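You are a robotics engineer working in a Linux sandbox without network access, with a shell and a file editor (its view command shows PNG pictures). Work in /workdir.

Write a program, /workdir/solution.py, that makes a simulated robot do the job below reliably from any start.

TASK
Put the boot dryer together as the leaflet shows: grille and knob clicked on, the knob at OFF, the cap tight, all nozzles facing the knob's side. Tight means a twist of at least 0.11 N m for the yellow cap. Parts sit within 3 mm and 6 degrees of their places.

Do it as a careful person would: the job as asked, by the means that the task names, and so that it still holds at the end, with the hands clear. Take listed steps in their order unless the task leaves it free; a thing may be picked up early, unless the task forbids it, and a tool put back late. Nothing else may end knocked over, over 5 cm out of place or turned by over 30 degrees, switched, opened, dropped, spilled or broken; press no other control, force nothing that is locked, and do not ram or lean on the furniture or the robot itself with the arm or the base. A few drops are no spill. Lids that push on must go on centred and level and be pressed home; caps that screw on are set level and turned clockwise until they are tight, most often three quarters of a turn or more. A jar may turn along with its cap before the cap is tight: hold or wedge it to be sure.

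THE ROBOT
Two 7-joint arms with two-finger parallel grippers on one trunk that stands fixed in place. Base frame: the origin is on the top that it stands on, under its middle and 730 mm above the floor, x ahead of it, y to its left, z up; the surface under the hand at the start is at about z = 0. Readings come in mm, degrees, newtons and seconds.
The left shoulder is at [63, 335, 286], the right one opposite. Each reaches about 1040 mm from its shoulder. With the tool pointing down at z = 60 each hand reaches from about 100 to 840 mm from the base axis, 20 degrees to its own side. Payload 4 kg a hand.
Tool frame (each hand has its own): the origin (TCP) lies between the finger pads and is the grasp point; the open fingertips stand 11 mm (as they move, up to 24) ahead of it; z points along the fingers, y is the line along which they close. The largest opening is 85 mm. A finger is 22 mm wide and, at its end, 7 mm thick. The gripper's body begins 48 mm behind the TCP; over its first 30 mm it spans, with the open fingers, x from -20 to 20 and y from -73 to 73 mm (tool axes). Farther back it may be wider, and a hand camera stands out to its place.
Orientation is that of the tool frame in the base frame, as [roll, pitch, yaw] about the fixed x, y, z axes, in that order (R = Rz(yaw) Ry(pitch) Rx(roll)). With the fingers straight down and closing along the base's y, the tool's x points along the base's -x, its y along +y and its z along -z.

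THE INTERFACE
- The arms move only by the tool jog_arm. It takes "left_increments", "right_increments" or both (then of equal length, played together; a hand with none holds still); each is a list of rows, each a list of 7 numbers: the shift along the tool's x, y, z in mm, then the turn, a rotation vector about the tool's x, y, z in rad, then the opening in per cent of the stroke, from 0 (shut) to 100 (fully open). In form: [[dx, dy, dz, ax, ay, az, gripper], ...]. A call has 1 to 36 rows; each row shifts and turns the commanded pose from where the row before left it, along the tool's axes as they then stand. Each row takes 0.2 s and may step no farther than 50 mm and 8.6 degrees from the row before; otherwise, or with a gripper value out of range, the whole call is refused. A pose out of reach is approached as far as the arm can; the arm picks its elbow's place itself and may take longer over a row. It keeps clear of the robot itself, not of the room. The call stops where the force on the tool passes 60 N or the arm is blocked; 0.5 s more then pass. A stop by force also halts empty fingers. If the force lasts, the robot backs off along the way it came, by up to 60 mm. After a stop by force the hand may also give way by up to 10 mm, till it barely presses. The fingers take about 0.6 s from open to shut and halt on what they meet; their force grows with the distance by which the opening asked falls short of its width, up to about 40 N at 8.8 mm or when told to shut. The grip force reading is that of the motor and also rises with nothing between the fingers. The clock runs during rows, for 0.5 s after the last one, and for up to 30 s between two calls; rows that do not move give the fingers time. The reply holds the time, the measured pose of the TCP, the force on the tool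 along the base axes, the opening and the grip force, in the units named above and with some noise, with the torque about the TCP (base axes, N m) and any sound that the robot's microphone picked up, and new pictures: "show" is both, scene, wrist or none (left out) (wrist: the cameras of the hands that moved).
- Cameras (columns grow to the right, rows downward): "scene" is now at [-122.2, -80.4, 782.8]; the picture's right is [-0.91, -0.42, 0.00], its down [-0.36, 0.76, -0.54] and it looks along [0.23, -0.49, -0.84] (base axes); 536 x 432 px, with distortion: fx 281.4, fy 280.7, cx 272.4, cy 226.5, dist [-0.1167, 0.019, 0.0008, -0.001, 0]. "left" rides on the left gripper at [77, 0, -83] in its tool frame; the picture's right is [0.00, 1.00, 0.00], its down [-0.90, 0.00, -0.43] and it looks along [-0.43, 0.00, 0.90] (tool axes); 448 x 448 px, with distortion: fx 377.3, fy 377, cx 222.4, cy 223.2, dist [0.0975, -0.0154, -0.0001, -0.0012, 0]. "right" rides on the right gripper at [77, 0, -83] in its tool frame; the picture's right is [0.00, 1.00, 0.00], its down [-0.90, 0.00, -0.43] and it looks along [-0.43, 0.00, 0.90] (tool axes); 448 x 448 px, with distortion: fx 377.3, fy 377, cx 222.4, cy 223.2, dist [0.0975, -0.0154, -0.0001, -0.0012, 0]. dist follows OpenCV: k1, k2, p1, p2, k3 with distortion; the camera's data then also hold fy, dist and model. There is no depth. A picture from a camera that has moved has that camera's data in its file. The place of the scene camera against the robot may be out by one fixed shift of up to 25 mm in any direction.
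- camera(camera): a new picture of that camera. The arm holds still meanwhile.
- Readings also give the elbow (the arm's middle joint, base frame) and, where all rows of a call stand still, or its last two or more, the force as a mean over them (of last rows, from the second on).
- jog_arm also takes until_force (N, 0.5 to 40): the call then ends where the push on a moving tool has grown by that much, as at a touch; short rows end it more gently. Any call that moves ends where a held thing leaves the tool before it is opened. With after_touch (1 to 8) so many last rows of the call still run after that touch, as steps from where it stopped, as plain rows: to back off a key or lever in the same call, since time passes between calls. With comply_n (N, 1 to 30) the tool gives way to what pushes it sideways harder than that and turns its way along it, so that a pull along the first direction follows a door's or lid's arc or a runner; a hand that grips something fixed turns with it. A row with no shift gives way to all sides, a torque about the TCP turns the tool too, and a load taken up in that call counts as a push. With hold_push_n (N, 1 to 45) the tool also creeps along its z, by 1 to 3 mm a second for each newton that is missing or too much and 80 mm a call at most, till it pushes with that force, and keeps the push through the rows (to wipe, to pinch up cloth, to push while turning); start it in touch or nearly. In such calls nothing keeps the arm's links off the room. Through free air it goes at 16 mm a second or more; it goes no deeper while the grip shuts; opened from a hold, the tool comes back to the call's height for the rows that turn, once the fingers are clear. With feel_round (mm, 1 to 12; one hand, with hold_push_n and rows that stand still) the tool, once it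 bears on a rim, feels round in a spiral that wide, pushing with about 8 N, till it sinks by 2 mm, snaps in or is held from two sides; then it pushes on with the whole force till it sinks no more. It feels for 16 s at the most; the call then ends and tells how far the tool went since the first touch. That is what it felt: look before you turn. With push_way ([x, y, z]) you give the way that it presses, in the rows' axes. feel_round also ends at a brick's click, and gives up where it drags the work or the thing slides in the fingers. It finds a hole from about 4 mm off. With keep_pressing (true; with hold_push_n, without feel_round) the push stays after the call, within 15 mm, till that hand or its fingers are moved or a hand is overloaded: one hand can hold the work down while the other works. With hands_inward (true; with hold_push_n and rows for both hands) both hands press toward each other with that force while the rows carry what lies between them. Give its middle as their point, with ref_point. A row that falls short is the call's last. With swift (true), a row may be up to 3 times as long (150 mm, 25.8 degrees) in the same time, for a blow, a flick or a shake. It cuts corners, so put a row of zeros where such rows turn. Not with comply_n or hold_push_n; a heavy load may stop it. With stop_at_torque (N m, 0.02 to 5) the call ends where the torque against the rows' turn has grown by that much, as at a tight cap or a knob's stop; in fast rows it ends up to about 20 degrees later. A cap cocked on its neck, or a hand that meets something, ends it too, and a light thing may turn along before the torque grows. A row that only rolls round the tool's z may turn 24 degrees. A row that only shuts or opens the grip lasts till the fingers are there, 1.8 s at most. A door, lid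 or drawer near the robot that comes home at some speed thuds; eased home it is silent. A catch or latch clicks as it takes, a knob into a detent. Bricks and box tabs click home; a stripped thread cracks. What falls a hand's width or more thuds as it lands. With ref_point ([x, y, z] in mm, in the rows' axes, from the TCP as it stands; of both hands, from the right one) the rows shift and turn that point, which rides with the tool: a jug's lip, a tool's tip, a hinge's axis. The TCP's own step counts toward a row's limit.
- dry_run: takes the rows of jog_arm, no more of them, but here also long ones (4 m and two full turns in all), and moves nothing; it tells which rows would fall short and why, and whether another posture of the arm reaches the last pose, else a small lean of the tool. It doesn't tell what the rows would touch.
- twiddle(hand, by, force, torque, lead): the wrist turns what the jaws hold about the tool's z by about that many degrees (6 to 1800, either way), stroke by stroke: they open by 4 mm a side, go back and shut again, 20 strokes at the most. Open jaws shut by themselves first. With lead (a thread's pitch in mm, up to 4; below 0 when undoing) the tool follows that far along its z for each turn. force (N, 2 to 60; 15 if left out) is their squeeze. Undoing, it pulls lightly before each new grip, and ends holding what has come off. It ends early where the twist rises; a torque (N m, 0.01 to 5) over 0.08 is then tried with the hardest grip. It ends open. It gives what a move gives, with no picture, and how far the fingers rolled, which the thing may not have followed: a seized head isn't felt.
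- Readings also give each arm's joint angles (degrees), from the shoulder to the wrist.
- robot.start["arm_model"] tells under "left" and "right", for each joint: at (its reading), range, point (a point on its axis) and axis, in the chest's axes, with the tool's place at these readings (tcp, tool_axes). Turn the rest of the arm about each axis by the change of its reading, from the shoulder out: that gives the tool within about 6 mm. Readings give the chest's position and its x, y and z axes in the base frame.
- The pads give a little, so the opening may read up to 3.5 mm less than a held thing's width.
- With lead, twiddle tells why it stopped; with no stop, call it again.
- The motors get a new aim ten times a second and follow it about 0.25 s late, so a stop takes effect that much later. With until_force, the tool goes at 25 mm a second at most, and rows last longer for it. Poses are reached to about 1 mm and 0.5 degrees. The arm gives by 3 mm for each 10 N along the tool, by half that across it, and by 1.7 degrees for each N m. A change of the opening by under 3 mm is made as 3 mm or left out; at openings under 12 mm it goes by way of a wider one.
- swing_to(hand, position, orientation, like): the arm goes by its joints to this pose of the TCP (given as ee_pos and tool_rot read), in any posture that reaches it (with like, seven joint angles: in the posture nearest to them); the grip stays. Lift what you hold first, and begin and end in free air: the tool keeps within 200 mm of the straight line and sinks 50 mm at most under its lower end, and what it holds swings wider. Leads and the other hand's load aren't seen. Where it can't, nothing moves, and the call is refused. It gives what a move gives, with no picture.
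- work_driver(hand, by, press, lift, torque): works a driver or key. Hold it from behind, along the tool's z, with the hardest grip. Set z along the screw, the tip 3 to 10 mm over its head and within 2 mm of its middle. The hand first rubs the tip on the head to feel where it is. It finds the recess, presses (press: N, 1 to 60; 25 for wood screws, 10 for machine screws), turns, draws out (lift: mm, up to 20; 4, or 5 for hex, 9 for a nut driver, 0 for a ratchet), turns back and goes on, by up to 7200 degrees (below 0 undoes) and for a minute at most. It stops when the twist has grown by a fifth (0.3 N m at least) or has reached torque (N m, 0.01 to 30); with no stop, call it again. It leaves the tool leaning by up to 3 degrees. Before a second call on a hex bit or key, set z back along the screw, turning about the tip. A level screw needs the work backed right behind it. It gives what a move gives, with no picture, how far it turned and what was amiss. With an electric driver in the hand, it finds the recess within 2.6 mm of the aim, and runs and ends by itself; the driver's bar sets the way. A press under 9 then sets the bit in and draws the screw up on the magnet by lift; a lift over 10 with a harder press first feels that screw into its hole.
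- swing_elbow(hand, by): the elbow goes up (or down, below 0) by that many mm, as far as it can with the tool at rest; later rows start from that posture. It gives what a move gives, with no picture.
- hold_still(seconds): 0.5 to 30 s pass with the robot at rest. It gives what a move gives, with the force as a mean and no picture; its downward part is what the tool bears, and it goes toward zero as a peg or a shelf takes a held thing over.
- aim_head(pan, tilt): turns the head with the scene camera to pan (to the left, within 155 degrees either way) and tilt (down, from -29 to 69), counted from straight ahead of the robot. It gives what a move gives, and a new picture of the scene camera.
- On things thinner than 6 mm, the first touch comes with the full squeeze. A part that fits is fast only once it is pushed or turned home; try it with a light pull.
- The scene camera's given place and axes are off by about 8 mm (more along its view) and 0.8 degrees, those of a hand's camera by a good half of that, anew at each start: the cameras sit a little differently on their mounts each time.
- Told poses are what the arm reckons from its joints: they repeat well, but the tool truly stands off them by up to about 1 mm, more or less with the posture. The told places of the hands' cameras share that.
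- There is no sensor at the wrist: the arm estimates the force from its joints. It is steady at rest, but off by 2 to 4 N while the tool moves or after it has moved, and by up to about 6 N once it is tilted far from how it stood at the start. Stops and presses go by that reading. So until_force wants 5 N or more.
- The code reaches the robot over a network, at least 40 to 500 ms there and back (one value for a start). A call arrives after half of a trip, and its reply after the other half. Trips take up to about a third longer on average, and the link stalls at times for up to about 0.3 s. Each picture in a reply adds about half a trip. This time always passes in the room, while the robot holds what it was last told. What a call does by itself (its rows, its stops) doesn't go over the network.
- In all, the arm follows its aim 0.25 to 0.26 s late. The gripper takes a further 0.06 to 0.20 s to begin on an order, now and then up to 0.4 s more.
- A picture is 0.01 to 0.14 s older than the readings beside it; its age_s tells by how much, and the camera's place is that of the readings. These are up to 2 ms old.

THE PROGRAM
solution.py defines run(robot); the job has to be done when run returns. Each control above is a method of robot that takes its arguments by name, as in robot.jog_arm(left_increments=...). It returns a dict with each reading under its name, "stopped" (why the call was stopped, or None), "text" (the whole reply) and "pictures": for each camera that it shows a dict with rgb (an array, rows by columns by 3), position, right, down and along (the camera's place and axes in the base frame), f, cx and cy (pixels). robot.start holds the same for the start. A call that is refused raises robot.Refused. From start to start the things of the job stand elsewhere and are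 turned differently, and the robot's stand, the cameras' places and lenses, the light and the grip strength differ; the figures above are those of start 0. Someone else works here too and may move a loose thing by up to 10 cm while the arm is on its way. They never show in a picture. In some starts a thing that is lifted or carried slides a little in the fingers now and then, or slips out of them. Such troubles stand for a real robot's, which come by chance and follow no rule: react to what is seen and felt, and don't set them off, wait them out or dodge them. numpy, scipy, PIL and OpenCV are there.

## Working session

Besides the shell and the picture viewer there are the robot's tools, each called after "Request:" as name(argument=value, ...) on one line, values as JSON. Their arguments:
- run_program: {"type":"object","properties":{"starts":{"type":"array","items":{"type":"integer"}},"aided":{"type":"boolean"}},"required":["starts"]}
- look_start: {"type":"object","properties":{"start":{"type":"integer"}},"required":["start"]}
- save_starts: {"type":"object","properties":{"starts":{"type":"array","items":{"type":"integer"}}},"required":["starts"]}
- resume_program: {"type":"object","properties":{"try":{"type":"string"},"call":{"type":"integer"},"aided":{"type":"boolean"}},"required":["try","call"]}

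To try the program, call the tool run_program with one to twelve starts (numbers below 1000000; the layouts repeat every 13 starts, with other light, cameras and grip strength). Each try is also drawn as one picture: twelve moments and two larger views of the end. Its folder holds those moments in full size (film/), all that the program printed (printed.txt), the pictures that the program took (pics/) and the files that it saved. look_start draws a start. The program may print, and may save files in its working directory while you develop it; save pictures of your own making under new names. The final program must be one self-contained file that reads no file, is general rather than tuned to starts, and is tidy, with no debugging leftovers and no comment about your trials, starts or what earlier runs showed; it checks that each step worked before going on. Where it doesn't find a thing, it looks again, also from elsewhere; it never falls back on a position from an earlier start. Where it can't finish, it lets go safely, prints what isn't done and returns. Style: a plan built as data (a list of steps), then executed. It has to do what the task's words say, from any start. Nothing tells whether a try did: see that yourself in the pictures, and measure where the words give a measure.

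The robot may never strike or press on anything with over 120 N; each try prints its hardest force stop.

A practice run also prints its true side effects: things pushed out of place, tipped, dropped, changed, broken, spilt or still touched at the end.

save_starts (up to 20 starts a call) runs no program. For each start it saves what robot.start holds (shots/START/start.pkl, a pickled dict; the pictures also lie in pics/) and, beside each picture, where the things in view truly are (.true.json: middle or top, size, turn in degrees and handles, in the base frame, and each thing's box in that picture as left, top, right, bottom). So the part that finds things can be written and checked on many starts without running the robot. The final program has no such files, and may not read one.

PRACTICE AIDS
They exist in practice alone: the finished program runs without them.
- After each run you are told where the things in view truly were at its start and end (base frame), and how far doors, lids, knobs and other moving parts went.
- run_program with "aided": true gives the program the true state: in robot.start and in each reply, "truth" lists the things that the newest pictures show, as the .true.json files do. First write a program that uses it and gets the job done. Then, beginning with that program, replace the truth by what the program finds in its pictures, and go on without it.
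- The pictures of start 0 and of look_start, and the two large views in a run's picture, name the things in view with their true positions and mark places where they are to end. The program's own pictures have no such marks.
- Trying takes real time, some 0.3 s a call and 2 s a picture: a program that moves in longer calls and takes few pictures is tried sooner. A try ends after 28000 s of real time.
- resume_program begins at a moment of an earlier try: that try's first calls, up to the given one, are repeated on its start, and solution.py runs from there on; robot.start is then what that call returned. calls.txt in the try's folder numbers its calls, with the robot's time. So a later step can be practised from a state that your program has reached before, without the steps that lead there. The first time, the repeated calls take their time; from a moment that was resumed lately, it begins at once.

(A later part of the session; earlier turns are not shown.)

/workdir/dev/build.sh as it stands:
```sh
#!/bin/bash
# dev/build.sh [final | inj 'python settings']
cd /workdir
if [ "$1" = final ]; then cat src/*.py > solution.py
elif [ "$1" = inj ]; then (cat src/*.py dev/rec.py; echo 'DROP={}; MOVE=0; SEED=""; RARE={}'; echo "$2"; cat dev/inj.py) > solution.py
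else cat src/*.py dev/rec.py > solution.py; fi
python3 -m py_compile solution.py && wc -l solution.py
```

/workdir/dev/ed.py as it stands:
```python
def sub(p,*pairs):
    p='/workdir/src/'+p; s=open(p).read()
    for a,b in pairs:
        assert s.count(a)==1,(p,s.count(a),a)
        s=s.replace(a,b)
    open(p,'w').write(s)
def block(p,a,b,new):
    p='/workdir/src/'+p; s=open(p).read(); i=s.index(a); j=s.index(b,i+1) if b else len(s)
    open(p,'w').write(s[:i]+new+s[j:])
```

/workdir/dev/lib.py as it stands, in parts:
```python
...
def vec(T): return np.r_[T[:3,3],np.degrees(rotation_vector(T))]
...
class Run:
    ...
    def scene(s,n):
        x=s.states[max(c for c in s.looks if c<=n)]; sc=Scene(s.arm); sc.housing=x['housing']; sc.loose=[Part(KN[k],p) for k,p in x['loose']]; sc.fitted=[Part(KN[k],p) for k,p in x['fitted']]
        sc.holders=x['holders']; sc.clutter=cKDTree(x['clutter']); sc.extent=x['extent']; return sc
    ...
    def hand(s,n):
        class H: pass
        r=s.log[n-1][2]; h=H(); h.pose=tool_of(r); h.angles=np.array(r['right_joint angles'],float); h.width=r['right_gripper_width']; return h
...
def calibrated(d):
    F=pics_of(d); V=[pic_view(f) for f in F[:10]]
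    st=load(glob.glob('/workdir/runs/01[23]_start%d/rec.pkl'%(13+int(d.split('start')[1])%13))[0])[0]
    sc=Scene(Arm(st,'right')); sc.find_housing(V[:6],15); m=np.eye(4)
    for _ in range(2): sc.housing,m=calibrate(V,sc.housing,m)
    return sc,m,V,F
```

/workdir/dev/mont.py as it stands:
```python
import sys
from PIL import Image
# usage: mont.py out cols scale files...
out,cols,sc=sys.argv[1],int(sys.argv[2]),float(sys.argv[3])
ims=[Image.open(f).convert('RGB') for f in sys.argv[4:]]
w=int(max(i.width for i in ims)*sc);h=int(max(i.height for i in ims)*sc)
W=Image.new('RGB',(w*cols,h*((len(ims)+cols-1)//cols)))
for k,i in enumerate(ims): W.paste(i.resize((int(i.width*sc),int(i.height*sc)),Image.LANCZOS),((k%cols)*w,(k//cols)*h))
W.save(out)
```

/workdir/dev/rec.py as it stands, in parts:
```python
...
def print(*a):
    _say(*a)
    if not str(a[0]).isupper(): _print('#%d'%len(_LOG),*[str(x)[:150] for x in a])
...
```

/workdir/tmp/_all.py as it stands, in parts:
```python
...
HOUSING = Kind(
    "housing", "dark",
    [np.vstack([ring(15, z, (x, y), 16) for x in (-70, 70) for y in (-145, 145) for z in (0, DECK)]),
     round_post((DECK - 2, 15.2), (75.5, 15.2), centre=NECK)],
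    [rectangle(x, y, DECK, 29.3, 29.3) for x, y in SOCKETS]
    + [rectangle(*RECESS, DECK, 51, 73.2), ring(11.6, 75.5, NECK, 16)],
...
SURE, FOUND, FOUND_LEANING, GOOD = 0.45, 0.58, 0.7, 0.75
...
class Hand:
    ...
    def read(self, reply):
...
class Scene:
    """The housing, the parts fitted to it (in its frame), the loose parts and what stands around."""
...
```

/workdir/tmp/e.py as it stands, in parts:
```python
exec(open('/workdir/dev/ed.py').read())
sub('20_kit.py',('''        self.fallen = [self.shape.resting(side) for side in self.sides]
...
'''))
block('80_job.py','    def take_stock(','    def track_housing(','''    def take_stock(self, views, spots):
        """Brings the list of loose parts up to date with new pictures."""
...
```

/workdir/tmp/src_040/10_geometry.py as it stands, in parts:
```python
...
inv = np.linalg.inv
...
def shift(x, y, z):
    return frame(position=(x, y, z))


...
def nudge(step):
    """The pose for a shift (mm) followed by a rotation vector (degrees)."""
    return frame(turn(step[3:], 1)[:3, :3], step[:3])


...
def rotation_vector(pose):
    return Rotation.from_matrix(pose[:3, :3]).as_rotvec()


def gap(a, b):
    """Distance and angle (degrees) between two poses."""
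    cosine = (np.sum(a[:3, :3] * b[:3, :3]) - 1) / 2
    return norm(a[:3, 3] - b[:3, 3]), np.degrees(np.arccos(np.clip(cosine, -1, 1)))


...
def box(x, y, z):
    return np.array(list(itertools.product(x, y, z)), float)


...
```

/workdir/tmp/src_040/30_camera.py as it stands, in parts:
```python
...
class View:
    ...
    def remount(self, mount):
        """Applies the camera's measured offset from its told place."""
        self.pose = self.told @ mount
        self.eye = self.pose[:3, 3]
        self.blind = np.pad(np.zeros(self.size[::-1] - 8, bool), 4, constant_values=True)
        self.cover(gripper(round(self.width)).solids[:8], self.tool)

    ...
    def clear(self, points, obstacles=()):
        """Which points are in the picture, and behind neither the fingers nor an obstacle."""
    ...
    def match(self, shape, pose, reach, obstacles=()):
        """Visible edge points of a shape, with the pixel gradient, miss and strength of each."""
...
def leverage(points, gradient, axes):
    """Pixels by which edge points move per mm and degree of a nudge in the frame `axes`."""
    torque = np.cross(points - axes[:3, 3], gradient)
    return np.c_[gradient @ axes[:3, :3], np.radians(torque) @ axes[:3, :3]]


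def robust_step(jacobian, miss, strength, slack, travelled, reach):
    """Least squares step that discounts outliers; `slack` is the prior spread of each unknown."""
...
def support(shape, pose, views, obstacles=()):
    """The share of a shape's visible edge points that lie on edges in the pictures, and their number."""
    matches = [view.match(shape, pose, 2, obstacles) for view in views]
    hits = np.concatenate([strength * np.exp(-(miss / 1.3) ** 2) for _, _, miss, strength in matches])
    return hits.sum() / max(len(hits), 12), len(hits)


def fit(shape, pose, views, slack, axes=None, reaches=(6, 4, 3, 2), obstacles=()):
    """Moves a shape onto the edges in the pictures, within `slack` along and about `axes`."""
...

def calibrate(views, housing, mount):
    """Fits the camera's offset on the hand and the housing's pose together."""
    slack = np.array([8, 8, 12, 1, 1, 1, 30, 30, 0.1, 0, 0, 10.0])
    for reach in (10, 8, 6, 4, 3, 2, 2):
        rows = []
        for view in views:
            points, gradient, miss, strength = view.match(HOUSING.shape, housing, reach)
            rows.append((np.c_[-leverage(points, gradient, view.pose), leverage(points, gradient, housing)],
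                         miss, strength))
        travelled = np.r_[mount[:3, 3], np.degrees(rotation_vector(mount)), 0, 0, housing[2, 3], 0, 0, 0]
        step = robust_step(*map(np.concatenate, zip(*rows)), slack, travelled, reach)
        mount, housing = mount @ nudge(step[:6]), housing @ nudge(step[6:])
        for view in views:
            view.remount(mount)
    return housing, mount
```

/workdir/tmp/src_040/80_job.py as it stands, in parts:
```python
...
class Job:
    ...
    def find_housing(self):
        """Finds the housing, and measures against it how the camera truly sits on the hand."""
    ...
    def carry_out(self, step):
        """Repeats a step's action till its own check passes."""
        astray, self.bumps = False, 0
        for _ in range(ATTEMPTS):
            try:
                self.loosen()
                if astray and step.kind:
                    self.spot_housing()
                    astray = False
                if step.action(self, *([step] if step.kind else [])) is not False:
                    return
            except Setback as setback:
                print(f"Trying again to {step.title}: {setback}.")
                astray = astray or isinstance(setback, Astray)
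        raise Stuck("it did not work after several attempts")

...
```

View /workdir/tmp/m.png

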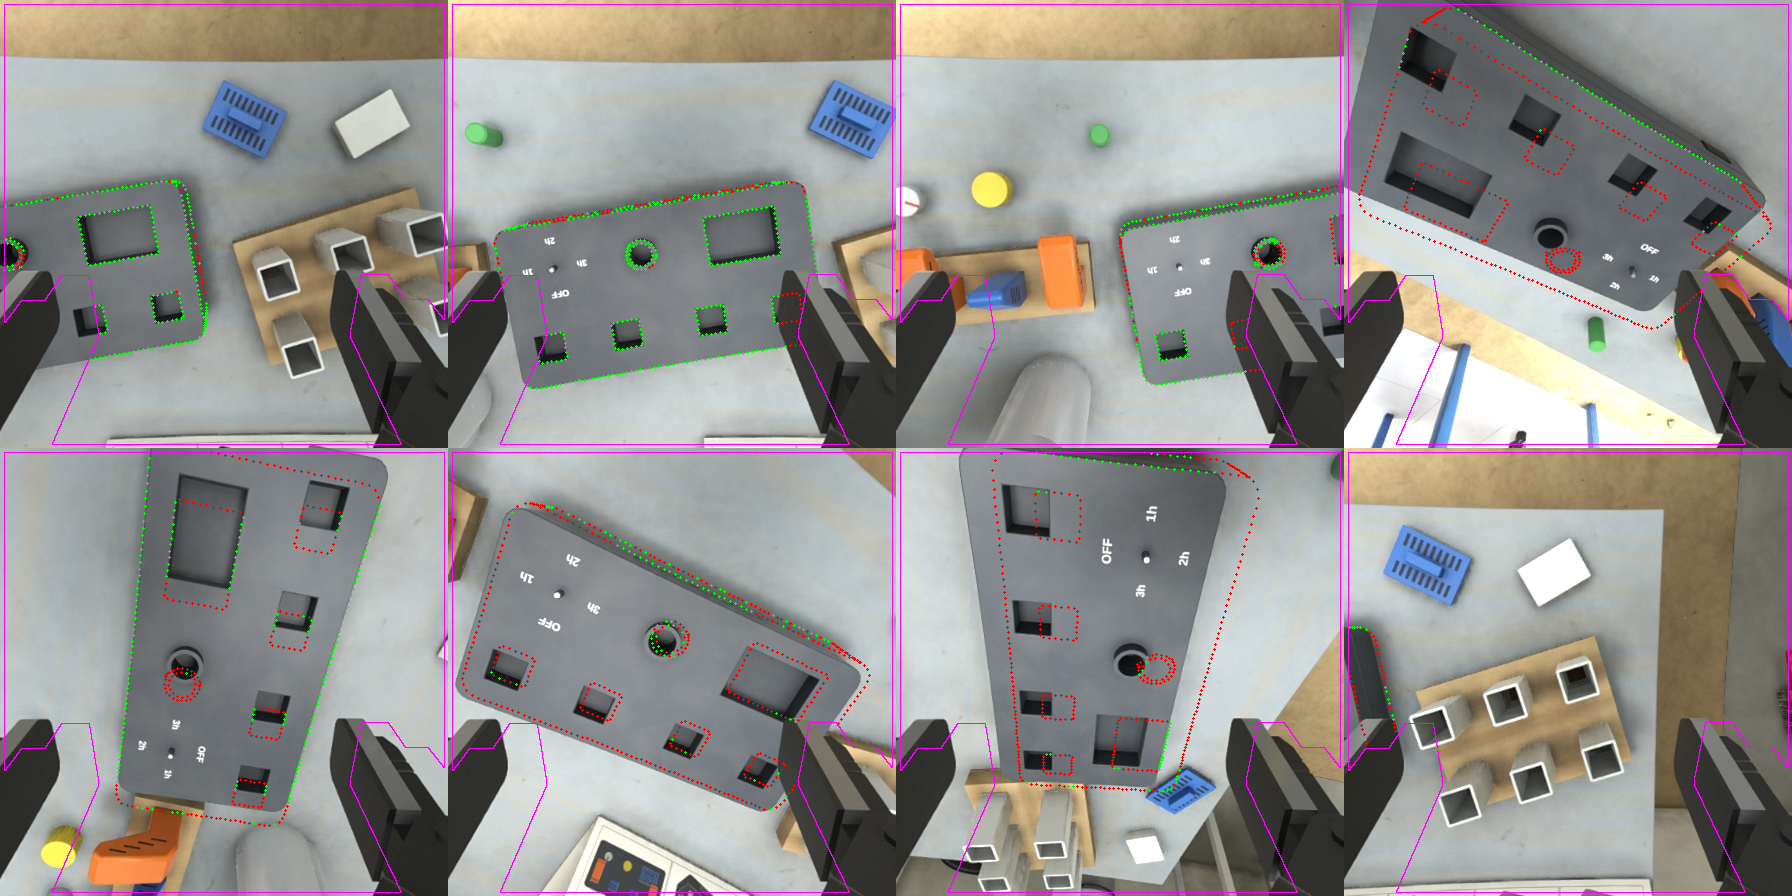

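```bash
cd /workdir && grep -n "def within" -A4 src/10_geometry.py; grep -n "is not False\|is False\|is True" src/*.py; cat > tmp/t2.py <<'E'
exec(open('/workdir/dev/ed.py').read())
block('30_camera.py','def calibrate(',None,'''def adjust(views, housing, mount):
    """Fits the camera's offset on the hand and the housing's pose together, from a first guess at both."""
    slack = np.array([8, 8, 12, 1, 1, 1, 30, 30, 0.1, 0, 0, 10.0])
    for reach in (14, 12, 10, 10, 8, 8, 6, 6, 4, 3, 2, 2):
        rows = []
        for view in views:
            view.remount(mount)
            points, gradient, miss, strength = view.match(HOUSING.shape, housing, reach)
            rows.append((np.c_[-leverage(points, gradient, view.pose), leverage(points, gradient, housing)],
                         miss, strength))
        travelled = np.r_[mount[:3, 3], np.degrees(rotation_vector(mount)), 0, 0, housing[2, 3], 0, 0, 0]
        step = robust_step(*map(np.concatenate, zip(*rows)), slack, travelled, reach)
        mount, housing = mount @ nudge(step[:6]), housing @ nudge(step[6:])
    return housing, mount


def calibrate(views, housing):
    """The housing's pose and the camera's offset, from ever wider first guesses, and how well they fit."""
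    fits = []
    for offset in sorted(box((-16, -8, 0, 8, 16), (-16, -8, 0, 8, 16), [0]), key=norm):
        pose, mount = adjust(views, shift(*views[0].told[:2, :3] @ offset, 0) @ housing, shift(*offset))
        fits.append((pose, mount, support(HOUSING.shape, pose, views)[0]))
        if fits[-1][2] > 0.7:
            break
    pose, mount = adjust(views, *max(fits, key=lambda entry: entry[2])[:2])
    return pose, mount, support(HOUSING.shape, pose, views)[0]
''')
sub('80_job.py',('''        for _ in range(2):
            self.scene.housing, self.hand.mount = calibrate(views, self.scene.housing, self.hand.mount)
        return support(HOUSING.shape, self.scene.housing, views)[0] > 0.6
''','''        self.scene.housing, self.hand.mount, share = calibrate(views, self.scene.housing)
        return share > 0.62
'''),('''                if step.action(self, *([step] if step.kind else [])) is not False:
                    return
''','''                done = step.action(self, *([step] if step.kind else []))
                if done is None or done:
                    return
'''))
E
python3 tmp/t2.py; sed -i 's/    for _ in range(2): sc.housing,m=calibrate(V,sc.housing,m)/    sc.housing,m,_=calibrate(V,sc.housing)/' dev/lib.py
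cat > tmp/cal.py <<'E'
exec(open('/workdir/dev/lib.py').read())
import time
rng=np.random.default_rng(int(sys.argv[1])+10)
_adj=adjust; N=[0]
def adjust(*a): N[0]+=1; return _adj(*a)
dirs=['040_start%d'%s for s in range(52,59)]+['027_start%d'%s for s in range(39,52,2)]
dirs=[dirs[4]]+dirs[:4]+dirs[5:]
for i,d in enumerate(dirs):
    if i%2!=int(sys.argv[1]): continue
    N[0]=0; t=time.process_time(); sc,m,V,F=calibrated(d); H=sc.housing; print(d,vec(m),vec(H)[[0,1,5]],'%.2f'%support(HOUSING.shape,H,V)[0],N,'%.0fs'%(time.process_time()-t),flush=True)
    true=[v.pose for v in V]
    for k in range(3):
        e=nudge(rng.normal(size=6)*[8,8,13,.6,.6,.6])
        for v,T in zip(V,true): v.told=T@inv(e); v.remount(np.eye(4)); v.maps.clear()
        s2=Scene.__new__(Scene); s2.__dict__.update(sc.__dict__); s2.housing=None; N[0]=0
        if not s2.find_housing(V[:6],15): print('    ',vec(e),'NOT FOUND',flush=True); continue
        h,mm,sh=calibrate(V,s2.housing); print('    ',vec(e),'share %.2f'%sh,N,np.round(gap(mm,e),1),np.round(gap(h,H),1),'BAD' if gap(mm,e)[0]>1 else '',flush=True)
E
time dev/par.sh tmp/cal.py
```

```text
57:def within(a, b, distance, degrees):
58-    return bool(np.all(np.array(gap(a, b)) <= (distance, degrees)))
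59-
60-
61-def angle(a, b):
src/80_job.py:522:                if step.action(self, *([step] if step.kind else [])) is not False:
040_start56 [ 7.11 11.04 -1.15 -0.61  0.51 -0.05] [ 212.51 -581.5     9.79] 0.83 [5] 9s
     [ -8.83  -5.8  -10.16   0.16  -0.15   0.08] share 0.83 [2] [0. 0.] [0. 0.] 
     [ 6.74  6.86  6.18 -0.27 -0.45 -0.49] share 0.83 [2] [0. 0.] [0. 0.] 
     [ -2.75  -0.41 -12.64  -0.68   0.18  -1.11] share 0.83 [2] [0. 0.] [0. 0.] 
040_start53 [-5.12  4.6  -2.34  0.2  -0.27  0.01] [ 211.94 -506.56   -3.1 ] 0.79 [2] 7s
     [ -1.42   3.41 -12.81  -0.67  -0.46   0.39] share 0.79 [2] [0.2 0. ] [0. 0.] 
     [ -1.04 -14.96  -5.5    0.61   0.59   0.38] share 0.79 [4] [0.2 0. ] [0. 0.] 
     [ -1.9  -14.76   2.2   -0.11   0.05   0.93] share 0.79 [2] [0.2 0. ] [0. 0.] 
040_start55 [ 3.72 -2.33  2.19 -0.03  0.18  0.39] [ 213.33 -599.51  -14.73] 0.85 [2] 7s
     [ 1.47  2.21  7.87 -0.15 -0.4  -0.44] share 0.85 [2] [0. 0.] [0. 0.] 
     [ 6.14  4.04 -6.36  0.69  0.11 -0.8 ] share 0.85 [2] [0. 0.] [0. 0.] 
     [  4.85  -1.12 -17.27   0.31  -0.21  -0.24] share 0.85 [2] [0. 0.] [0. 0.] 
040_start58 [-0.38  0.6  -9.36  0.07  0.47 -0.  ] [ 196.58 -613.49    4.64] 0.85 [2] 6s
     [  4.72 -17.54 -16.6   -0.25   0.15  -0.4 ] share 0.85 [4] [0. 0.] [0. 0.] 
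     [-7.97 -8.42 -1.52  0.41 -0.87 -1.25] share 0.85 [3] [0. 0.] [0. 0.] 
     [ -2.38  -3.06 -11.82   0.37   0.48  -0.34] share 0.85 [2] [0. 0.] [0. 0.] 
027_start41 [-4.88  2.69 -4.63 -0.03  0.1   0.  ] [ 213.25 -571.38   -4.21] 0.78 [2] 9s
     [-2.76  4.56 -5.58 -0.84 -0.04 -0.54] share 0.78 [2] [0.1 0. ] [0. 0.] 
     [ 2.6  -4.04 -2.46  0.31 -0.07 -0.38] share 0.78 [2] [0.1 0. ] [0. 0.] 
     [-8.05 13.77 14.39 -0.9  -0.63  0.35] share 0.78 [13] [0.1 0. ] [0. 0.] 
027_start45 [-5.79  5.78 -2.06  0.35 -0.06 -0.22] [ 196.65 -613.14    4.72] 0.83 [2] 8s
     [-4.71  0.12 10.58  0.08 -0.08 -0.28] share 0.83 [2] [0. 0.] [0. 0.] 
     [-0.69  3.09 22.55  0.64 -0.12  0.55] share 0.83 [2] [0. 0.] [0. 0.] 
     [  0.94 -11.85  -1.39   0.6   -0.36   0.56] share 0.83 [4] [0. 0.] [0. 0.] 
027_start49 [-2.36 -3.05  5.54  0.11  0.06  0.22] [ 207.34 -573.26   13.92] 0.87 [2] 7s
     [ -2.45   0.21 -15.48   1.24   0.27   0.61] share 0.87 [2] [0. 0.] [0. 0.] 
     [ -3.62 -11.71  15.75  -0.43   0.99  -0.1 ] share 0.87 [2] [0. 0.] [0. 0.] 
     [ 13.    -5.83 -22.93   0.42  -0.04  -0.  ] share 0.87 [4] [0. 0.] [0. 0.] 
040_start52 [ 0.83  1.96 -4.45  0.2  -0.2   0.3 ] [ 218.56 -591.61   19.29] 0.84 [2] 7s
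     [ 0.27 10.88 15.92 -0.31 -0.18 -0.32] share 0.84 [5] [0.1 0. ] [0. 0.] 
     [ 4.56 -0.45  9.71 -1.11  0.94 -0.06] share 0.84 [5] [0.1 0. ] [0. 0.] 
     [ 5.44 -1.09 -4.93  0.28  0.49 -0.12] share 0.84 [2] [0.1 0. ] [0. 0.] 
040_start54 [-1.4   3.45  3.51  0.2  -0.15 -0.36] [ 212.83 -570.     -4.12] 0.84 [2] 7s
     [ -1.22   5.49 -11.31  -0.91   0.24  -0.4 ] share 0.84 [2] [0.1 0. ] [0. 0.] 
     [-15.36  -6.51  -6.08  -0.72  -0.9    0.02] share 0.84 [3] [0.1 0. ] [0. 0.] 
     [ 7.18 -1.87 -9.67  0.23  0.43 -0.18] share 0.84 [2] [0.1 0. ] [0. 0.] 
040_start57 [ 4.01  0.31  6.71 -0.23  0.32 -0.3 ] [ 193.71 -612.64    1.55] 0.81 [2] 7s
     [ 4.36  8.34 -2.69 -0.49  0.21  0.15] share 0.81 [5] [0. 0.] [0. 0.] 
     [  8.79 -10.28  -8.6   -0.5   -1.04   0.08] share 0.81 [2] [0. 0.] [0. 0.] 
     [ 4.22 -5.91 18.01  0.49  0.38  0.24] share 0.81 [2] [0. 0.] [0. 0.] 
027_start39 [ 3.69 -4.16 -4.36 -0.36  0.29 -0.13] [ 219.33 -590.77   19.27] 0.83 [2] 7s
     [  7.65 -10.66   7.98   0.36  -1.06   0.21] share 0.83 [2] [0. 0.] [0. 0.] 
     [-2.    6.25 -5.71 -0.01  0.21 -0.53] share 0.83 [2] [0. 0.] [0. 0.] 
     [ 4.79 -0.84  6.4  -0.31  0.65  0.36] share 0.83 [2] [0. 0.] [0. 0.] 
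027_start43 [ 2.3   0.51 -2.69  0.66  0.38 -0.2 ] [ 211.62 -582.08    9.73] 0.78 [2] 7s
     [-1.42  5.06 16.38  1.07 -0.94  0.53] share 0.78 [2] [0.1 0. ] [0. 0.] 
     [  3.72  -0.75 -13.09   0.75  -0.76   0.34] share 0.78 [2] [0.1 0. ] [0. 0.] 
     [ 10.41 -12.8   -3.93  -0.79   0.15   0.91] share 0.78 [4] [0.1 0. ] [0. 0.] 
027_start47 [ 1.67  4.18 -1.17  0.2   0.14 -0.02] [ 252.88 -486.6     1.8 ] 0.84 [2] 7s
     [ 16.19 -14.22  -7.47   0.42   0.95   0.25] share 0.84 [9] [0.1 0. ] [0. 0.] 
     [-5.97  2.38 -0.22 -0.12 -0.44  0.23] share 0.84 [2] [0.2 0. ] [0. 0.] 
     [ 2.46 -0.74 -2.88 -0.77 -0.29  0.72] share 0.84 [2] [0.1 0. ] [0. 0.] 
027_start51 [-6.9   1.07  4.67 -0.01 -0.11  0.19] [ 192.89 -609.01    7.55] 0.87 [2] 7s
     [ -1.52 -11.52  17.35   0.32   1.26   0.04] share 0.87 [2] [0. 0.] [0. 0.] 
     [ -3.69 -11.58  17.21   1.54  -0.49  -0.39] share 0.87 [4] [0. 0.] [0. 0.] 
     [ 4.77 -6.64 -3.52 -0.21  0.12  0.66] share 0.87 [2] [0. 0.] [0. 0.] 
real	3m31.951s
user	6m56.988s
sys	0m0.917s
```

```bash
cd /workdir; A=($(ls runs/040_start53/pics/*_right.png)); B=($(ls runs/040_start58/pics/*_right.png)); python3 dev/mont.py tmp/m.png 6 0.66 ${A[1]} ${A[2]} ${A[11]} ${A[12]} ${A[13]} ${A[15]} ${B[4]} ${B[5]} ${B[@]:23:10}
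```

```text
(no output)
```

View /workdir/tmp/m.png

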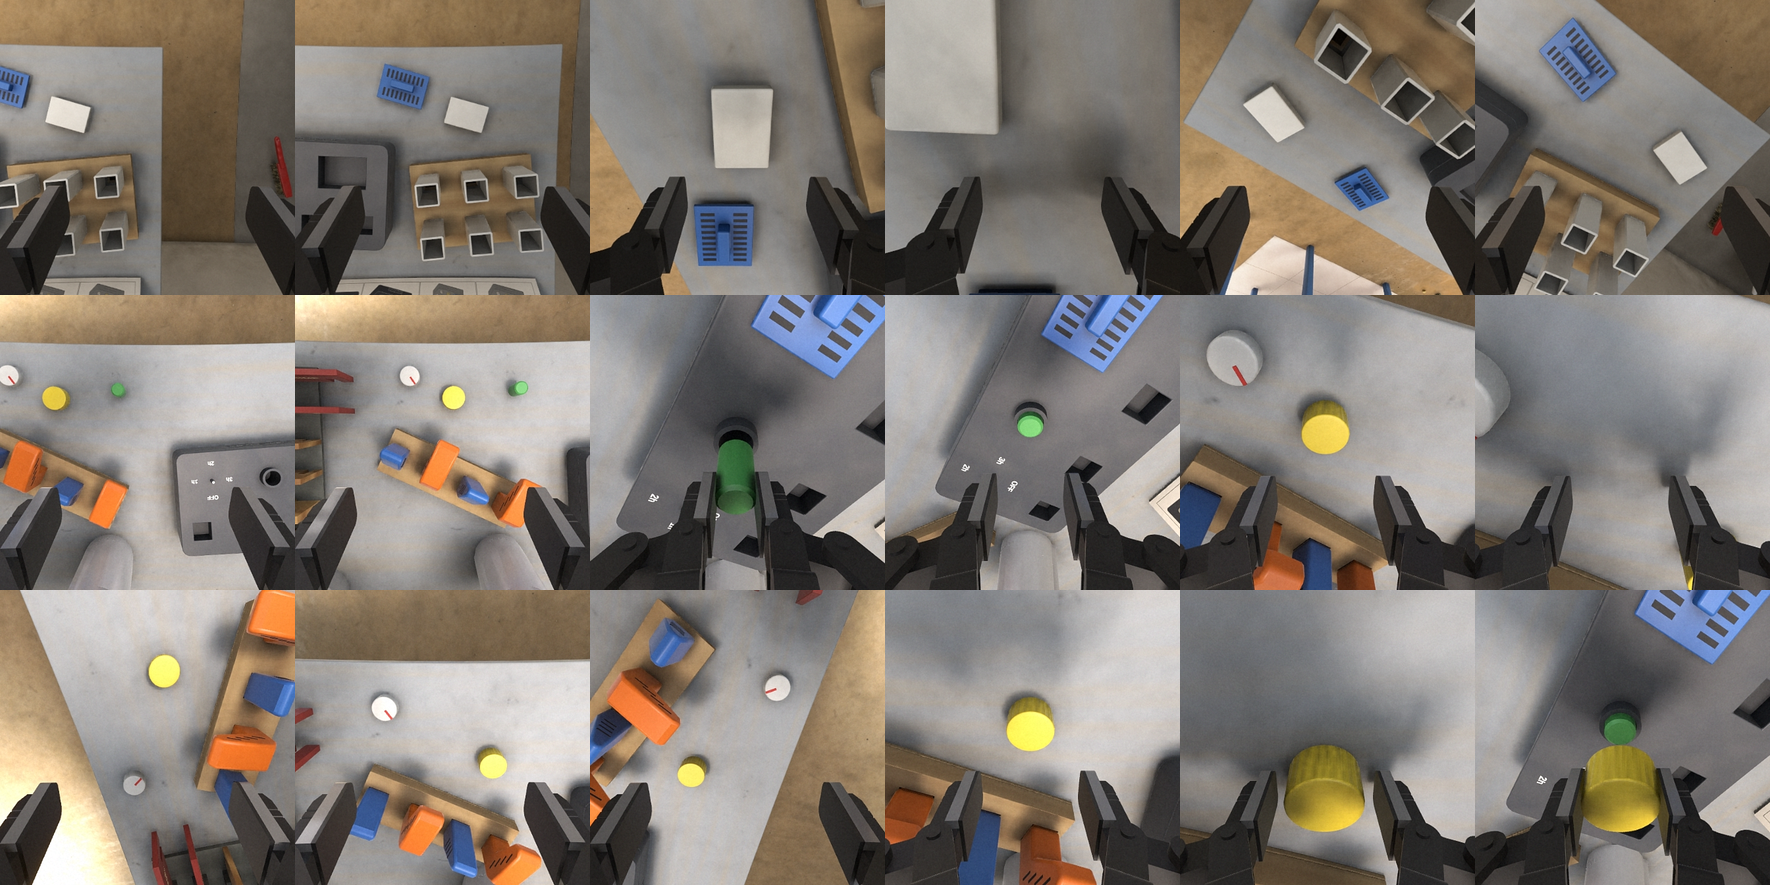

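```bash
cd /workdir && cp -r src tmp/src_041; dev/build.sh final; awk 'length>120{print FILENAME": "FNR}' solution.py; cp solution.py tmp/sol_041.py
```

```text
1940 solution.py
```

Request:
run_program(starts=[56,59,60,61,62,63,64])

```text
start 56: the program ran to its end; ended at 836 s after 475 calls; force stops 0; side effects: none; picture: runs/041_start56/film.png
truly, at the start (base frame, mm): fan housing middle [212.0, -582.0, 38.0], turned 100.0 degrees; air duct middle [270.0, -961.0, 51.0], turned 108.0 degrees; air duct middle [194.0, -985.0, 51.0], turned 108.0 degrees; air duct middle [248.0, -892.0, 51.0], turned 108.0 degrees; air duct middle [172.0, -917.0, 51.0], turned 108.0 degrees; air duct middle [226.0, -824.0, 51.0], turned 108.0 degrees; air duct middle [150.0, -848.0, 51.0], turned 108.0 degrees; orange boot nozzle middle [230.0, -354.0, 56.0], turned 95.0 degrees; blue shoe nozzle middle [200.0, -288.0, 59.0], turned 95.0 degrees; orange boot nozzle middle [217.0, -218.0, 56.0], turned 95.0 degrees; blue shoe nozzle middle [188.0, -153.0, 59.0], turned 95.0 degrees; white filter middle [383.0, -936.0, 8.0], turned 120.0 degrees; green scent capsule middle [368.0, -390.0, 21.0], turned 94.0 degrees; blue grille middle [389.0, -795.0, 12.0], turned 65.0 degrees; yellow cap middle [309.0, -267.0, 13.0], turned 60.0 degrees; timer knob middle [295.0, -171.0, 9.0], turned 161.0 degrees
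truly, at the end (base frame, mm): fan housing middle [212.0, -582.0, 38.0], turned 100.0 degrees; air duct middle [147.0, -466.0, 160.0], turned 11.0 degrees; air duct middle [189.0, -713.0, 160.0], turned 100.0 degrees; air duct middle [176.0, -633.0, 90.0], turned 100.0 degrees; air duct middle [189.0, -712.0, 90.0], turned 100.0 degrees; air duct middle [147.0, -466.0, 90.0], turned 101.0 degrees; air duct middle [160.0, -545.0, 90.0], turned 99.0 degrees; orange boot nozzle middle [211.0, -709.0, 235.0], turned 100.0 degrees; blue shoe nozzle middle [176.0, -633.0, 168.0], turned 100.0 degrees; orange boot nozzle middle [169.0, -462.0, 235.0], turned 101.0 degrees; blue shoe nozzle middle [160.0, -545.0, 168.0], turned 99.0 degrees; blue grille middle [265.0, -664.0, 71.0], turned 100.0 degrees; yellow cap middle [247.0, -560.0, 78.0], turned 7.0 degrees; timer knob middle [232.0, -472.0, 75.0], turned 100.0 degrees; red side board middle [390.0, 70.0, 43.0], turned 90.0 degrees; red side board middle [336.0, 70.0, 43.0], turned 90.0 degrees
Trying again to set the cap on the neck: the cap was not where it had been seen.
Trying again to plug a boot nozzle onto column 1: the boot nozzle had shifted.
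Trying again to plug a boot nozzle onto column 1: the boot nozzle had shifted.
Trying again to plug a boot nozzle onto column 1: the boot nozzle had shifted.
Trying again to plug a boot nozzle onto column 1: the boot nozzle had shifted.
Trying again to plug a boot nozzle onto column 1: the boot nozzle had shifted.
The boot dryer is put together.

start 59: the program ran to its end; ended at 816 s after 430 calls; force stops 0; side effects: none; picture: runs/041_start59/film.png
truly, at the start (base frame, mm): fan housing middle [233.0, -481.0, 38.0], turned 85.0 degrees; air duct middle [285.0, -844.0, 51.0], turned 102.0 degrees; air duct middle [206.0, -861.0, 51.0], turned 102.0 degrees; air duct middle [270.0, -774.0, 51.0], turned 102.0 degrees; air duct middle [192.0, -790.0, 51.0], turned 102.0 degrees; air duct middle [255.0, -703.0, 51.0], turned 102.0 degrees; air duct middle [177.0, -720.0, 51.0], turned 102.0 degrees; orange boot nozzle middle [199.0, -245.0, 56.0], turned 93.0 degrees; blue shoe nozzle middle [172.0, -178.0, 59.0], turned 93.0 degrees; orange boot nozzle middle [192.0, -109.0, 56.0], turned 93.0 degrees; blue shoe nozzle middle [166.0, -42.0, 59.0], turned 93.0 degrees; white filter middle [406.0, -878.0, 8.0], turned 89.0 degrees; green scent capsule middle [381.0, -350.0, 21.0], turned 106.0 degrees; blue grille middle [375.0, -747.0, 12.0], turned 90.0 degrees; yellow cap middle [336.0, -252.0, 13.0], turned 123.0 degrees; timer knob middle [274.0, -31.0, 9.0], turned 163.0 degrees
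truly, at the end (base frame, mm): fan housing middle [233.0, -482.0, 38.0], turned 85.0 degrees; air duct middle [199.0, -354.0, 160.0], turned 86.0 degrees; air duct middle [177.0, -602.0, 160.0], turned -5.0 degrees; air duct middle [184.0, -523.0, 90.0], turned 85.0 degrees; air duct middle [177.0, -602.0, 90.0], turned 85.0 degrees; air duct middle [199.0, -354.0, 90.0], turned 175.0 degrees; air duct middle [192.0, -433.0, 90.0], turned 175.0 degrees; blue shoe nozzle middle [184.0, -522.0, 168.0], turned 85.0 degrees; orange boot nozzle middle [222.0, -355.0, 235.0], turned 86.0 degrees; blue shoe nozzle middle [192.0, -433.0, 168.0], turned 85.0 degrees; blue grille middle [263.0, -575.0, 71.0], turned 85.0 degrees; yellow cap middle [272.0, -470.0, 78.0], turned 76.0 degrees; timer knob middle [280.0, -381.0, 75.0], turned 86.0 degrees; red side board middle [390.0, 170.0, 43.0], turned 90.0 degrees; red side board middle [336.0, 170.0, 43.0], turned 90.0 degrees; divider middle [282.0, 170.0, 43.0], turned 90.0 degrees
The boot dryer is put together.

start 60: the program ran to its end; ended at 829 s after 440 calls; force stops 0; side effects: none; picture: runs/041_start60/film.png
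truly, at the start (base frame, mm): fan housing middle [252.0, -486.0, 38.0], turned 92.0 degrees; air duct middle [281.0, -881.0, 51.0], turned 101.0 degrees; air duct middle [202.0, -897.0, 51.0], turned 101.0 degrees; air duct middle [266.0, -811.0, 51.0], turned 101.0 degrees; air duct middle [188.0, -827.0, 51.0], turned 101.0 degrees; air duct middle [252.0, -740.0, 51.0], turned 101.0 degrees; air duct middle [174.0, -756.0, 51.0], turned 101.0 degrees; orange boot nozzle middle [243.0, -204.0, 56.0], turned 102.0 degrees; blue shoe nozzle middle [205.0, -143.0, 59.0], turned 102.0 degrees; orange boot nozzle middle [213.0, -71.0, 56.0], turned 102.0 degrees; blue shoe nozzle middle [176.0, -10.0, 59.0], turned 102.0 degrees; white filter middle [400.0, -874.0, 8.0], turned 93.0 degrees; green scent capsule middle [418.0, -243.0, 21.0], turned 83.0 degrees; blue grille middle [393.0, -713.0, 12.0], turned 88.0 degrees; yellow cap middle [329.0, -144.0, 13.0], turned 77.0 degrees; timer knob middle [361.0, -56.0, 9.0], turned 142.0 degrees
truly, at the end (base frame, mm): fan housing middle [252.0, -485.0, 38.0], turned 92.0 degrees; air duct middle [203.0, -363.0, 160.0], turned 92.0 degrees; air duct middle [212.0, -611.0, 160.0], turned 92.0 degrees; air duct middle [209.0, -532.0, 90.0], turned 92.0 degrees; air duct middle [211.0, -612.0, 90.0], turned 92.0 degrees; air duct middle [203.0, -362.0, 90.0], turned -178.0 degrees; air duct middle [206.0, -442.0, 90.0], turned -178.0 degrees; blue shoe nozzle middle [209.0, -531.0, 168.0], turned 92.0 degrees; orange boot nozzle middle [225.0, -362.0, 235.0], turned 92.0 degrees; blue shoe nozzle middle [206.0, -442.0, 168.0], turned 92.0 degrees; green scent capsule middle [290.0, -469.0, 64.0], turned 41.0 degrees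; blue grille middle [293.0, -574.0, 71.0], turned 92.0 degrees; yellow cap middle [290.0, -469.0, 78.0], turned 19.0 degrees; timer knob middle [286.0, -379.0, 75.0], turned 92.0 degrees; red side board middle [390.0, 170.0, 43.0], turned 90.0 degrees; red side board middle [336.0, 170.0, 43.0], turned 90.0 degrees
Trying again to set the knob on the shaft: the knob was not where it had been seen.
The boot dryer is put together.

start 61: the program ran to its end; ended at 928 s after 428 calls; force stops 0; side effects: none; picture: runs/041_start61/film.png
truly, at the start (base frame, mm): fan housing middle [180.0, -582.0, 38.0], turned 96.0 degrees; air duct middle [218.0, -983.0, 51.0], turned 92.0 degrees; air duct middle [138.0, -985.0, 51.0], turned 92.0 degrees; air duct middle [216.0, -911.0, 51.0], turned 92.0 degrees; air duct middle [136.0, -913.0, 51.0], turned 92.0 degrees; air duct middle [214.0, -839.0, 51.0], turned 92.0 degrees; air duct middle [134.0, -841.0, 51.0], turned 92.0 degrees; orange boot nozzle middle [254.0, -353.0, 56.0], turned 106.0 degrees; blue shoe nozzle middle [214.0, -294.0, 59.0], turned 106.0 degrees; orange boot nozzle middle [217.0, -222.0, 56.0], turned 106.0 degrees; blue shoe nozzle middle [176.0, -163.0, 59.0], turned 106.0 degrees; white filter middle [354.0, -931.0, 8.0], turned 75.0 degrees; green scent capsule middle [378.0, -345.0, 21.0], turned 109.0 degrees; blue grille middle [380.0, -712.0, 12.0], turned 59.0 degrees; yellow cap middle [402.0, -233.0, 13.0], turned 106.0 degrees; timer knob middle [387.0, -149.0, 9.0], turned 161.0 degrees
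truly, at the end (base frame, mm): fan housing middle [180.0, -581.0, 38.0], turned 96.0 degrees; air duct middle [149.0, -711.0, 160.0], turned 96.0 degrees; air duct middle [122.0, -462.0, 160.0], turned -174.0 degrees; air duct middle [149.0, -710.0, 90.0], turned 96.0 degrees; air duct middle [140.0, -631.0, 90.0], turned 96.0 degrees; air duct middle [131.0, -542.0, 90.0], turned 97.0 degrees; air duct middle [122.0, -462.0, 90.0], turned 96.0 degrees; orange boot nozzle middle [172.0, -708.0, 235.0], turned 96.0 degrees; blue shoe nozzle middle [140.0, -630.0, 168.0], turned 96.0 degrees; orange boot nozzle middle [145.0, -460.0, 235.0], turned 96.0 degrees; blue shoe nozzle middle [131.0, -542.0, 168.0], turned 97.0 degrees; blue grille middle [228.0, -667.0, 71.0], turned 97.0 degrees; yellow cap middle [216.0, -562.0, 78.0], turned 39.0 degrees; timer knob middle [206.0, -473.0, 75.0], turned 97.0 degrees; red side board middle [390.0, 70.0, 43.0], turned 90.0 degrees; red side board middle [336.0, 70.0, 43.0], turned 90.0 degrees
The boot dryer is put together.

start 62: the program ran to its end; ended at 842 s after 437 calls; force stops 0; side effects: none; picture: runs/041_start62/film.png
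truly, at the start (base frame, mm): fan housing middle [208.0, -573.0, 38.0], turned 104.0 degrees; air duct middle [241.0, -1000.0, 51.0], turned 79.0 degrees; air duct middle [162.0, -986.0, 51.0], turned 79.0 degrees; air duct middle [254.0, -930.0, 51.0], turned 79.0 degrees; air duct middle [176.0, -915.0, 51.0], turned 79.0 degrees; air duct middle [267.0, -859.0, 51.0], turned 79.0 degrees; air duct middle [189.0, -844.0, 51.0], turned 79.0 degrees; orange boot nozzle middle [279.0, -326.0, 56.0], turned 97.0 degrees; blue shoe nozzle middle [249.0, -261.0, 59.0], turned 97.0 degrees; orange boot nozzle middle [264.0, -191.0, 56.0], turned 97.0 degrees; blue shoe nozzle middle [233.0, -126.0, 59.0], turned 97.0 degrees; white filter middle [389.0, -988.0, 8.0], turned 85.0 degrees; green scent capsule middle [413.0, -427.0, 21.0], turned 126.0 degrees; blue grille middle [384.0, -850.0, 12.0], turned 113.0 degrees; yellow cap middle [381.0, -321.0, 13.0], turned 72.0 degrees; timer knob middle [345.0, -124.0, 9.0], turned 144.0 degrees
truly, at the end (base frame, mm): fan housing middle [208.0, -573.0, 38.0], turned 104.0 degrees; air duct middle [194.0, -704.0, 160.0], turned 104.0 degrees; air duct middle [135.0, -463.0, 160.0], turned 104.0 degrees; air duct middle [195.0, -705.0, 90.0], turned 104.0 degrees; air duct middle [176.0, -627.0, 90.0], turned 104.0 degrees; air duct middle [154.0, -540.0, 90.0], turned 104.0 degrees; air duct middle [135.0, -462.0, 90.0], turned 104.0 degrees; orange boot nozzle middle [216.0, -699.0, 235.0], turned 104.0 degrees; blue shoe nozzle middle [176.0, -627.0, 168.0], turned 104.0 degrees; orange boot nozzle middle [157.0, -457.0, 235.0], turned 104.0 degrees; blue shoe nozzle middle [154.0, -540.0, 168.0], turned 104.0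 degrees; blue grille middle [267.0, -651.0, 71.0], turned 104.0 degrees; yellow cap middle [241.0, -549.0, 78.0], turned 27.0 degrees; timer knob middle [219.0, -462.0, 75.0], turned 104.0 degrees; red side board middle [390.0, 70.0, 43.0], turned 90.0 degrees; red side board middle [336.0, 70.0, 43.0], turned 90.0 degrees
Trying again to set the knob on the shaft: the knob was not where it had been seen.
The boot dryer is put together.

start 63: the program ran to its end; ended at 838 s after 442 calls; force stops 0; side effects: none; picture: runs/041_start63/film.png
truly, at the start (base frame, mm): fan housing middle [210.0, -481.0, 38.0], turned 92.0 degrees; air duct middle [276.0, -858.0, 51.0], turned 91.0 degrees; air duct middle [196.0, -859.0, 51.0], turned 91.0 degrees; air duct middle [275.0, -786.0, 51.0], turned 91.0 degrees; air duct middle [195.0, -787.0, 51.0], turned 91.0 degrees; air duct middle [274.0, -714.0, 51.0], turned 91.0 degrees; air duct middle [194.0, -715.0, 51.0], turned 91.0 degrees; orange boot nozzle middle [278.0, -247.0, 56.0], turned 103.0 degrees; blue shoe nozzle middle [241.0, -186.0, 59.0], turned 103.0 degrees; orange boot nozzle middle [248.0, -115.0, 56.0], turned 103.0 degrees; blue shoe nozzle middle [211.0, -53.0, 59.0], turned 103.0 degrees; white filter middle [368.0, -771.0, 8.0], turned 89.0 degrees; green scent capsule middle [408.0, -289.0, 21.0], turned 104.0 degrees; blue grille middle [377.0, -645.0, 12.0], turned 86.0 degrees; yellow cap middle [406.0, -172.0, 13.0], turned 114.0 degrees; timer knob middle [340.0, -49.0, 9.0], turned 140.0 degrees
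truly, at the end (base frame, mm): fan housing middle [211.0, -480.0, 38.0], turned 92.0 degrees; air duct middle [170.0, -607.0, 160.0], turned 2.0 degrees; air duct middle [161.0, -357.0, 160.0], turned 92.0 degrees; air duct middle [170.0, -607.0, 90.0], turned 92.0 degrees; air duct middle [164.0, -437.0, 90.0], turned 92.0 degrees; air duct middle [161.0, -357.0, 90.0], turned -178.0 degrees; orange boot nozzle middle [184.0, -355.0, 235.0], turned 92.0 degrees; blue shoe nozzle middle [164.0, -436.0, 168.0], turned 92.0 degrees; blue grille middle [252.0, -569.0, 71.0], turned 92.0 degrees; yellow cap middle [248.0, -464.0, 78.0], turned 44.0 degrees; timer knob middle [245.0, -374.0, 75.0], turned 92.0 degrees; red side board middle [390.0, 170.0, 43.0], turned 90.0 degrees; red side board middle [336.0, 170.0, 43.0], turned 90.0 degrees; divider middle [282.0, 170.0, 43.0], turned 90.0 degrees; divider middle [228.0, 170.0, 43.0], turned 90.0 degrees; end board middle [174.0, 170.0, 103.0], turned 90.0 degrees
Trying again to set the grille over the filter: the grille was not where it had been seen.
The boot dryer is put together.

start 64: the program ran to its end; ended at 838 s after 431 calls; force stops 0; side effects: none; picture: runs/041_start64/film.png
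truly, at the start (base frame, mm): fan housing middle [193.0, -609.0, 38.0], turned 97.0 degrees; air duct middle [208.0, -991.0, 51.0], turned 93.0 degrees; air duct middle [128.0, -996.0, 51.0], turned 93.0 degrees; air duct middle [204.0, -919.0, 51.0], turned 93.0 degrees; air duct middle [124.0, -924.0, 51.0], turned 93.0 degrees; air duct middle [200.0, -848.0, 51.0], turned 93.0 degrees; air duct middle [120.0, -852.0, 51.0], turned 93.0 degrees; orange boot nozzle middle [274.0, -363.0, 56.0], turned 93.0 degrees; blue shoe nozzle middle [247.0, -296.0, 59.0], turned 93.0 degrees; orange boot nozzle middle [267.0, -227.0, 56.0], turned 93.0 degrees; blue shoe nozzle middle [241.0, -160.0, 59.0], turned 93.0 degrees; white filter middle [398.0, -865.0, 8.0], turned 93.0 degrees; green scent capsule middle [388.0, -441.0, 21.0], turned 105.0 degrees; blue grille middle [387.0, -755.0, 12.0], turned 96.0 degrees; yellow cap middle [356.0, -258.0, 13.0], turned 123.0 degrees; timer knob middle [375.0, -140.0, 9.0], turned 156.0 degrees
truly, at the end (base frame, mm): fan housing middle [193.0, -609.0, 38.0], turned 97.0 degrees; air duct middle [165.0, -738.0, 160.0], turned 98.0 degrees; air duct middle [132.0, -492.0, 160.0], turned 97.0 degrees; air duct middle [155.0, -660.0, 90.0], turned 97.0 degrees; air duct middle [165.0, -739.0, 90.0], turned 98.0 degrees; air duct middle [143.0, -570.0, 90.0], turned 97.0 degrees; air duct middle [132.0, -491.0, 90.0], turned 97.0 degrees; orange boot nozzle middle [188.0, -736.0, 235.0], turned 98.0 degrees; blue shoe nozzle middle [155.0, -660.0, 168.0], turned 97.0 degrees; orange boot nozzle middle [155.0, -489.0, 235.0], turned 97.0 degrees; blue shoe nozzle middle [143.0, -570.0, 168.0], turned 98.0 degrees; blue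 grille middle [243.0, -693.0, 71.0], turned 98.0 degrees; yellow cap middle [229.0, -589.0, 78.0], turned 56.0 degrees; timer knob middle [217.0, -500.0, 75.0], turned 97.0 degrees; red side board middle [390.0, 70.0, 43.0], turned 90.0 degrees; red side board middle [336.0, 70.0, 43.0], turned 90.0 degrees
The boot dryer is put together.
```

```bash
cd /workdir; A=($(ls runs/041_start56/pics/*_right.png)); n=${#A[@]}; echo ${A[@]:$((n-18)):12}; python3 dev/mont.py tmp/m.png 4 1 ${A[@]:$((n-17)):8}
```

```text
runs/041_start56/pics/429_right.png runs/041_start56/pics/431_right.png runs/041_start56/pics/437_right.png runs/041_start56/pics/441_right.png runs/041_start56/pics/443_right.png runs/041_start56/pics/449_right.png runs/041_start56/pics/454_right.png runs/041_start56/pics/460_right.png runs/041_start56/pics/464_right.png runs/041_start56/pics/470_right.png runs/041_start56/pics/477_right.png runs/041_start56/pics/481_right.png
```

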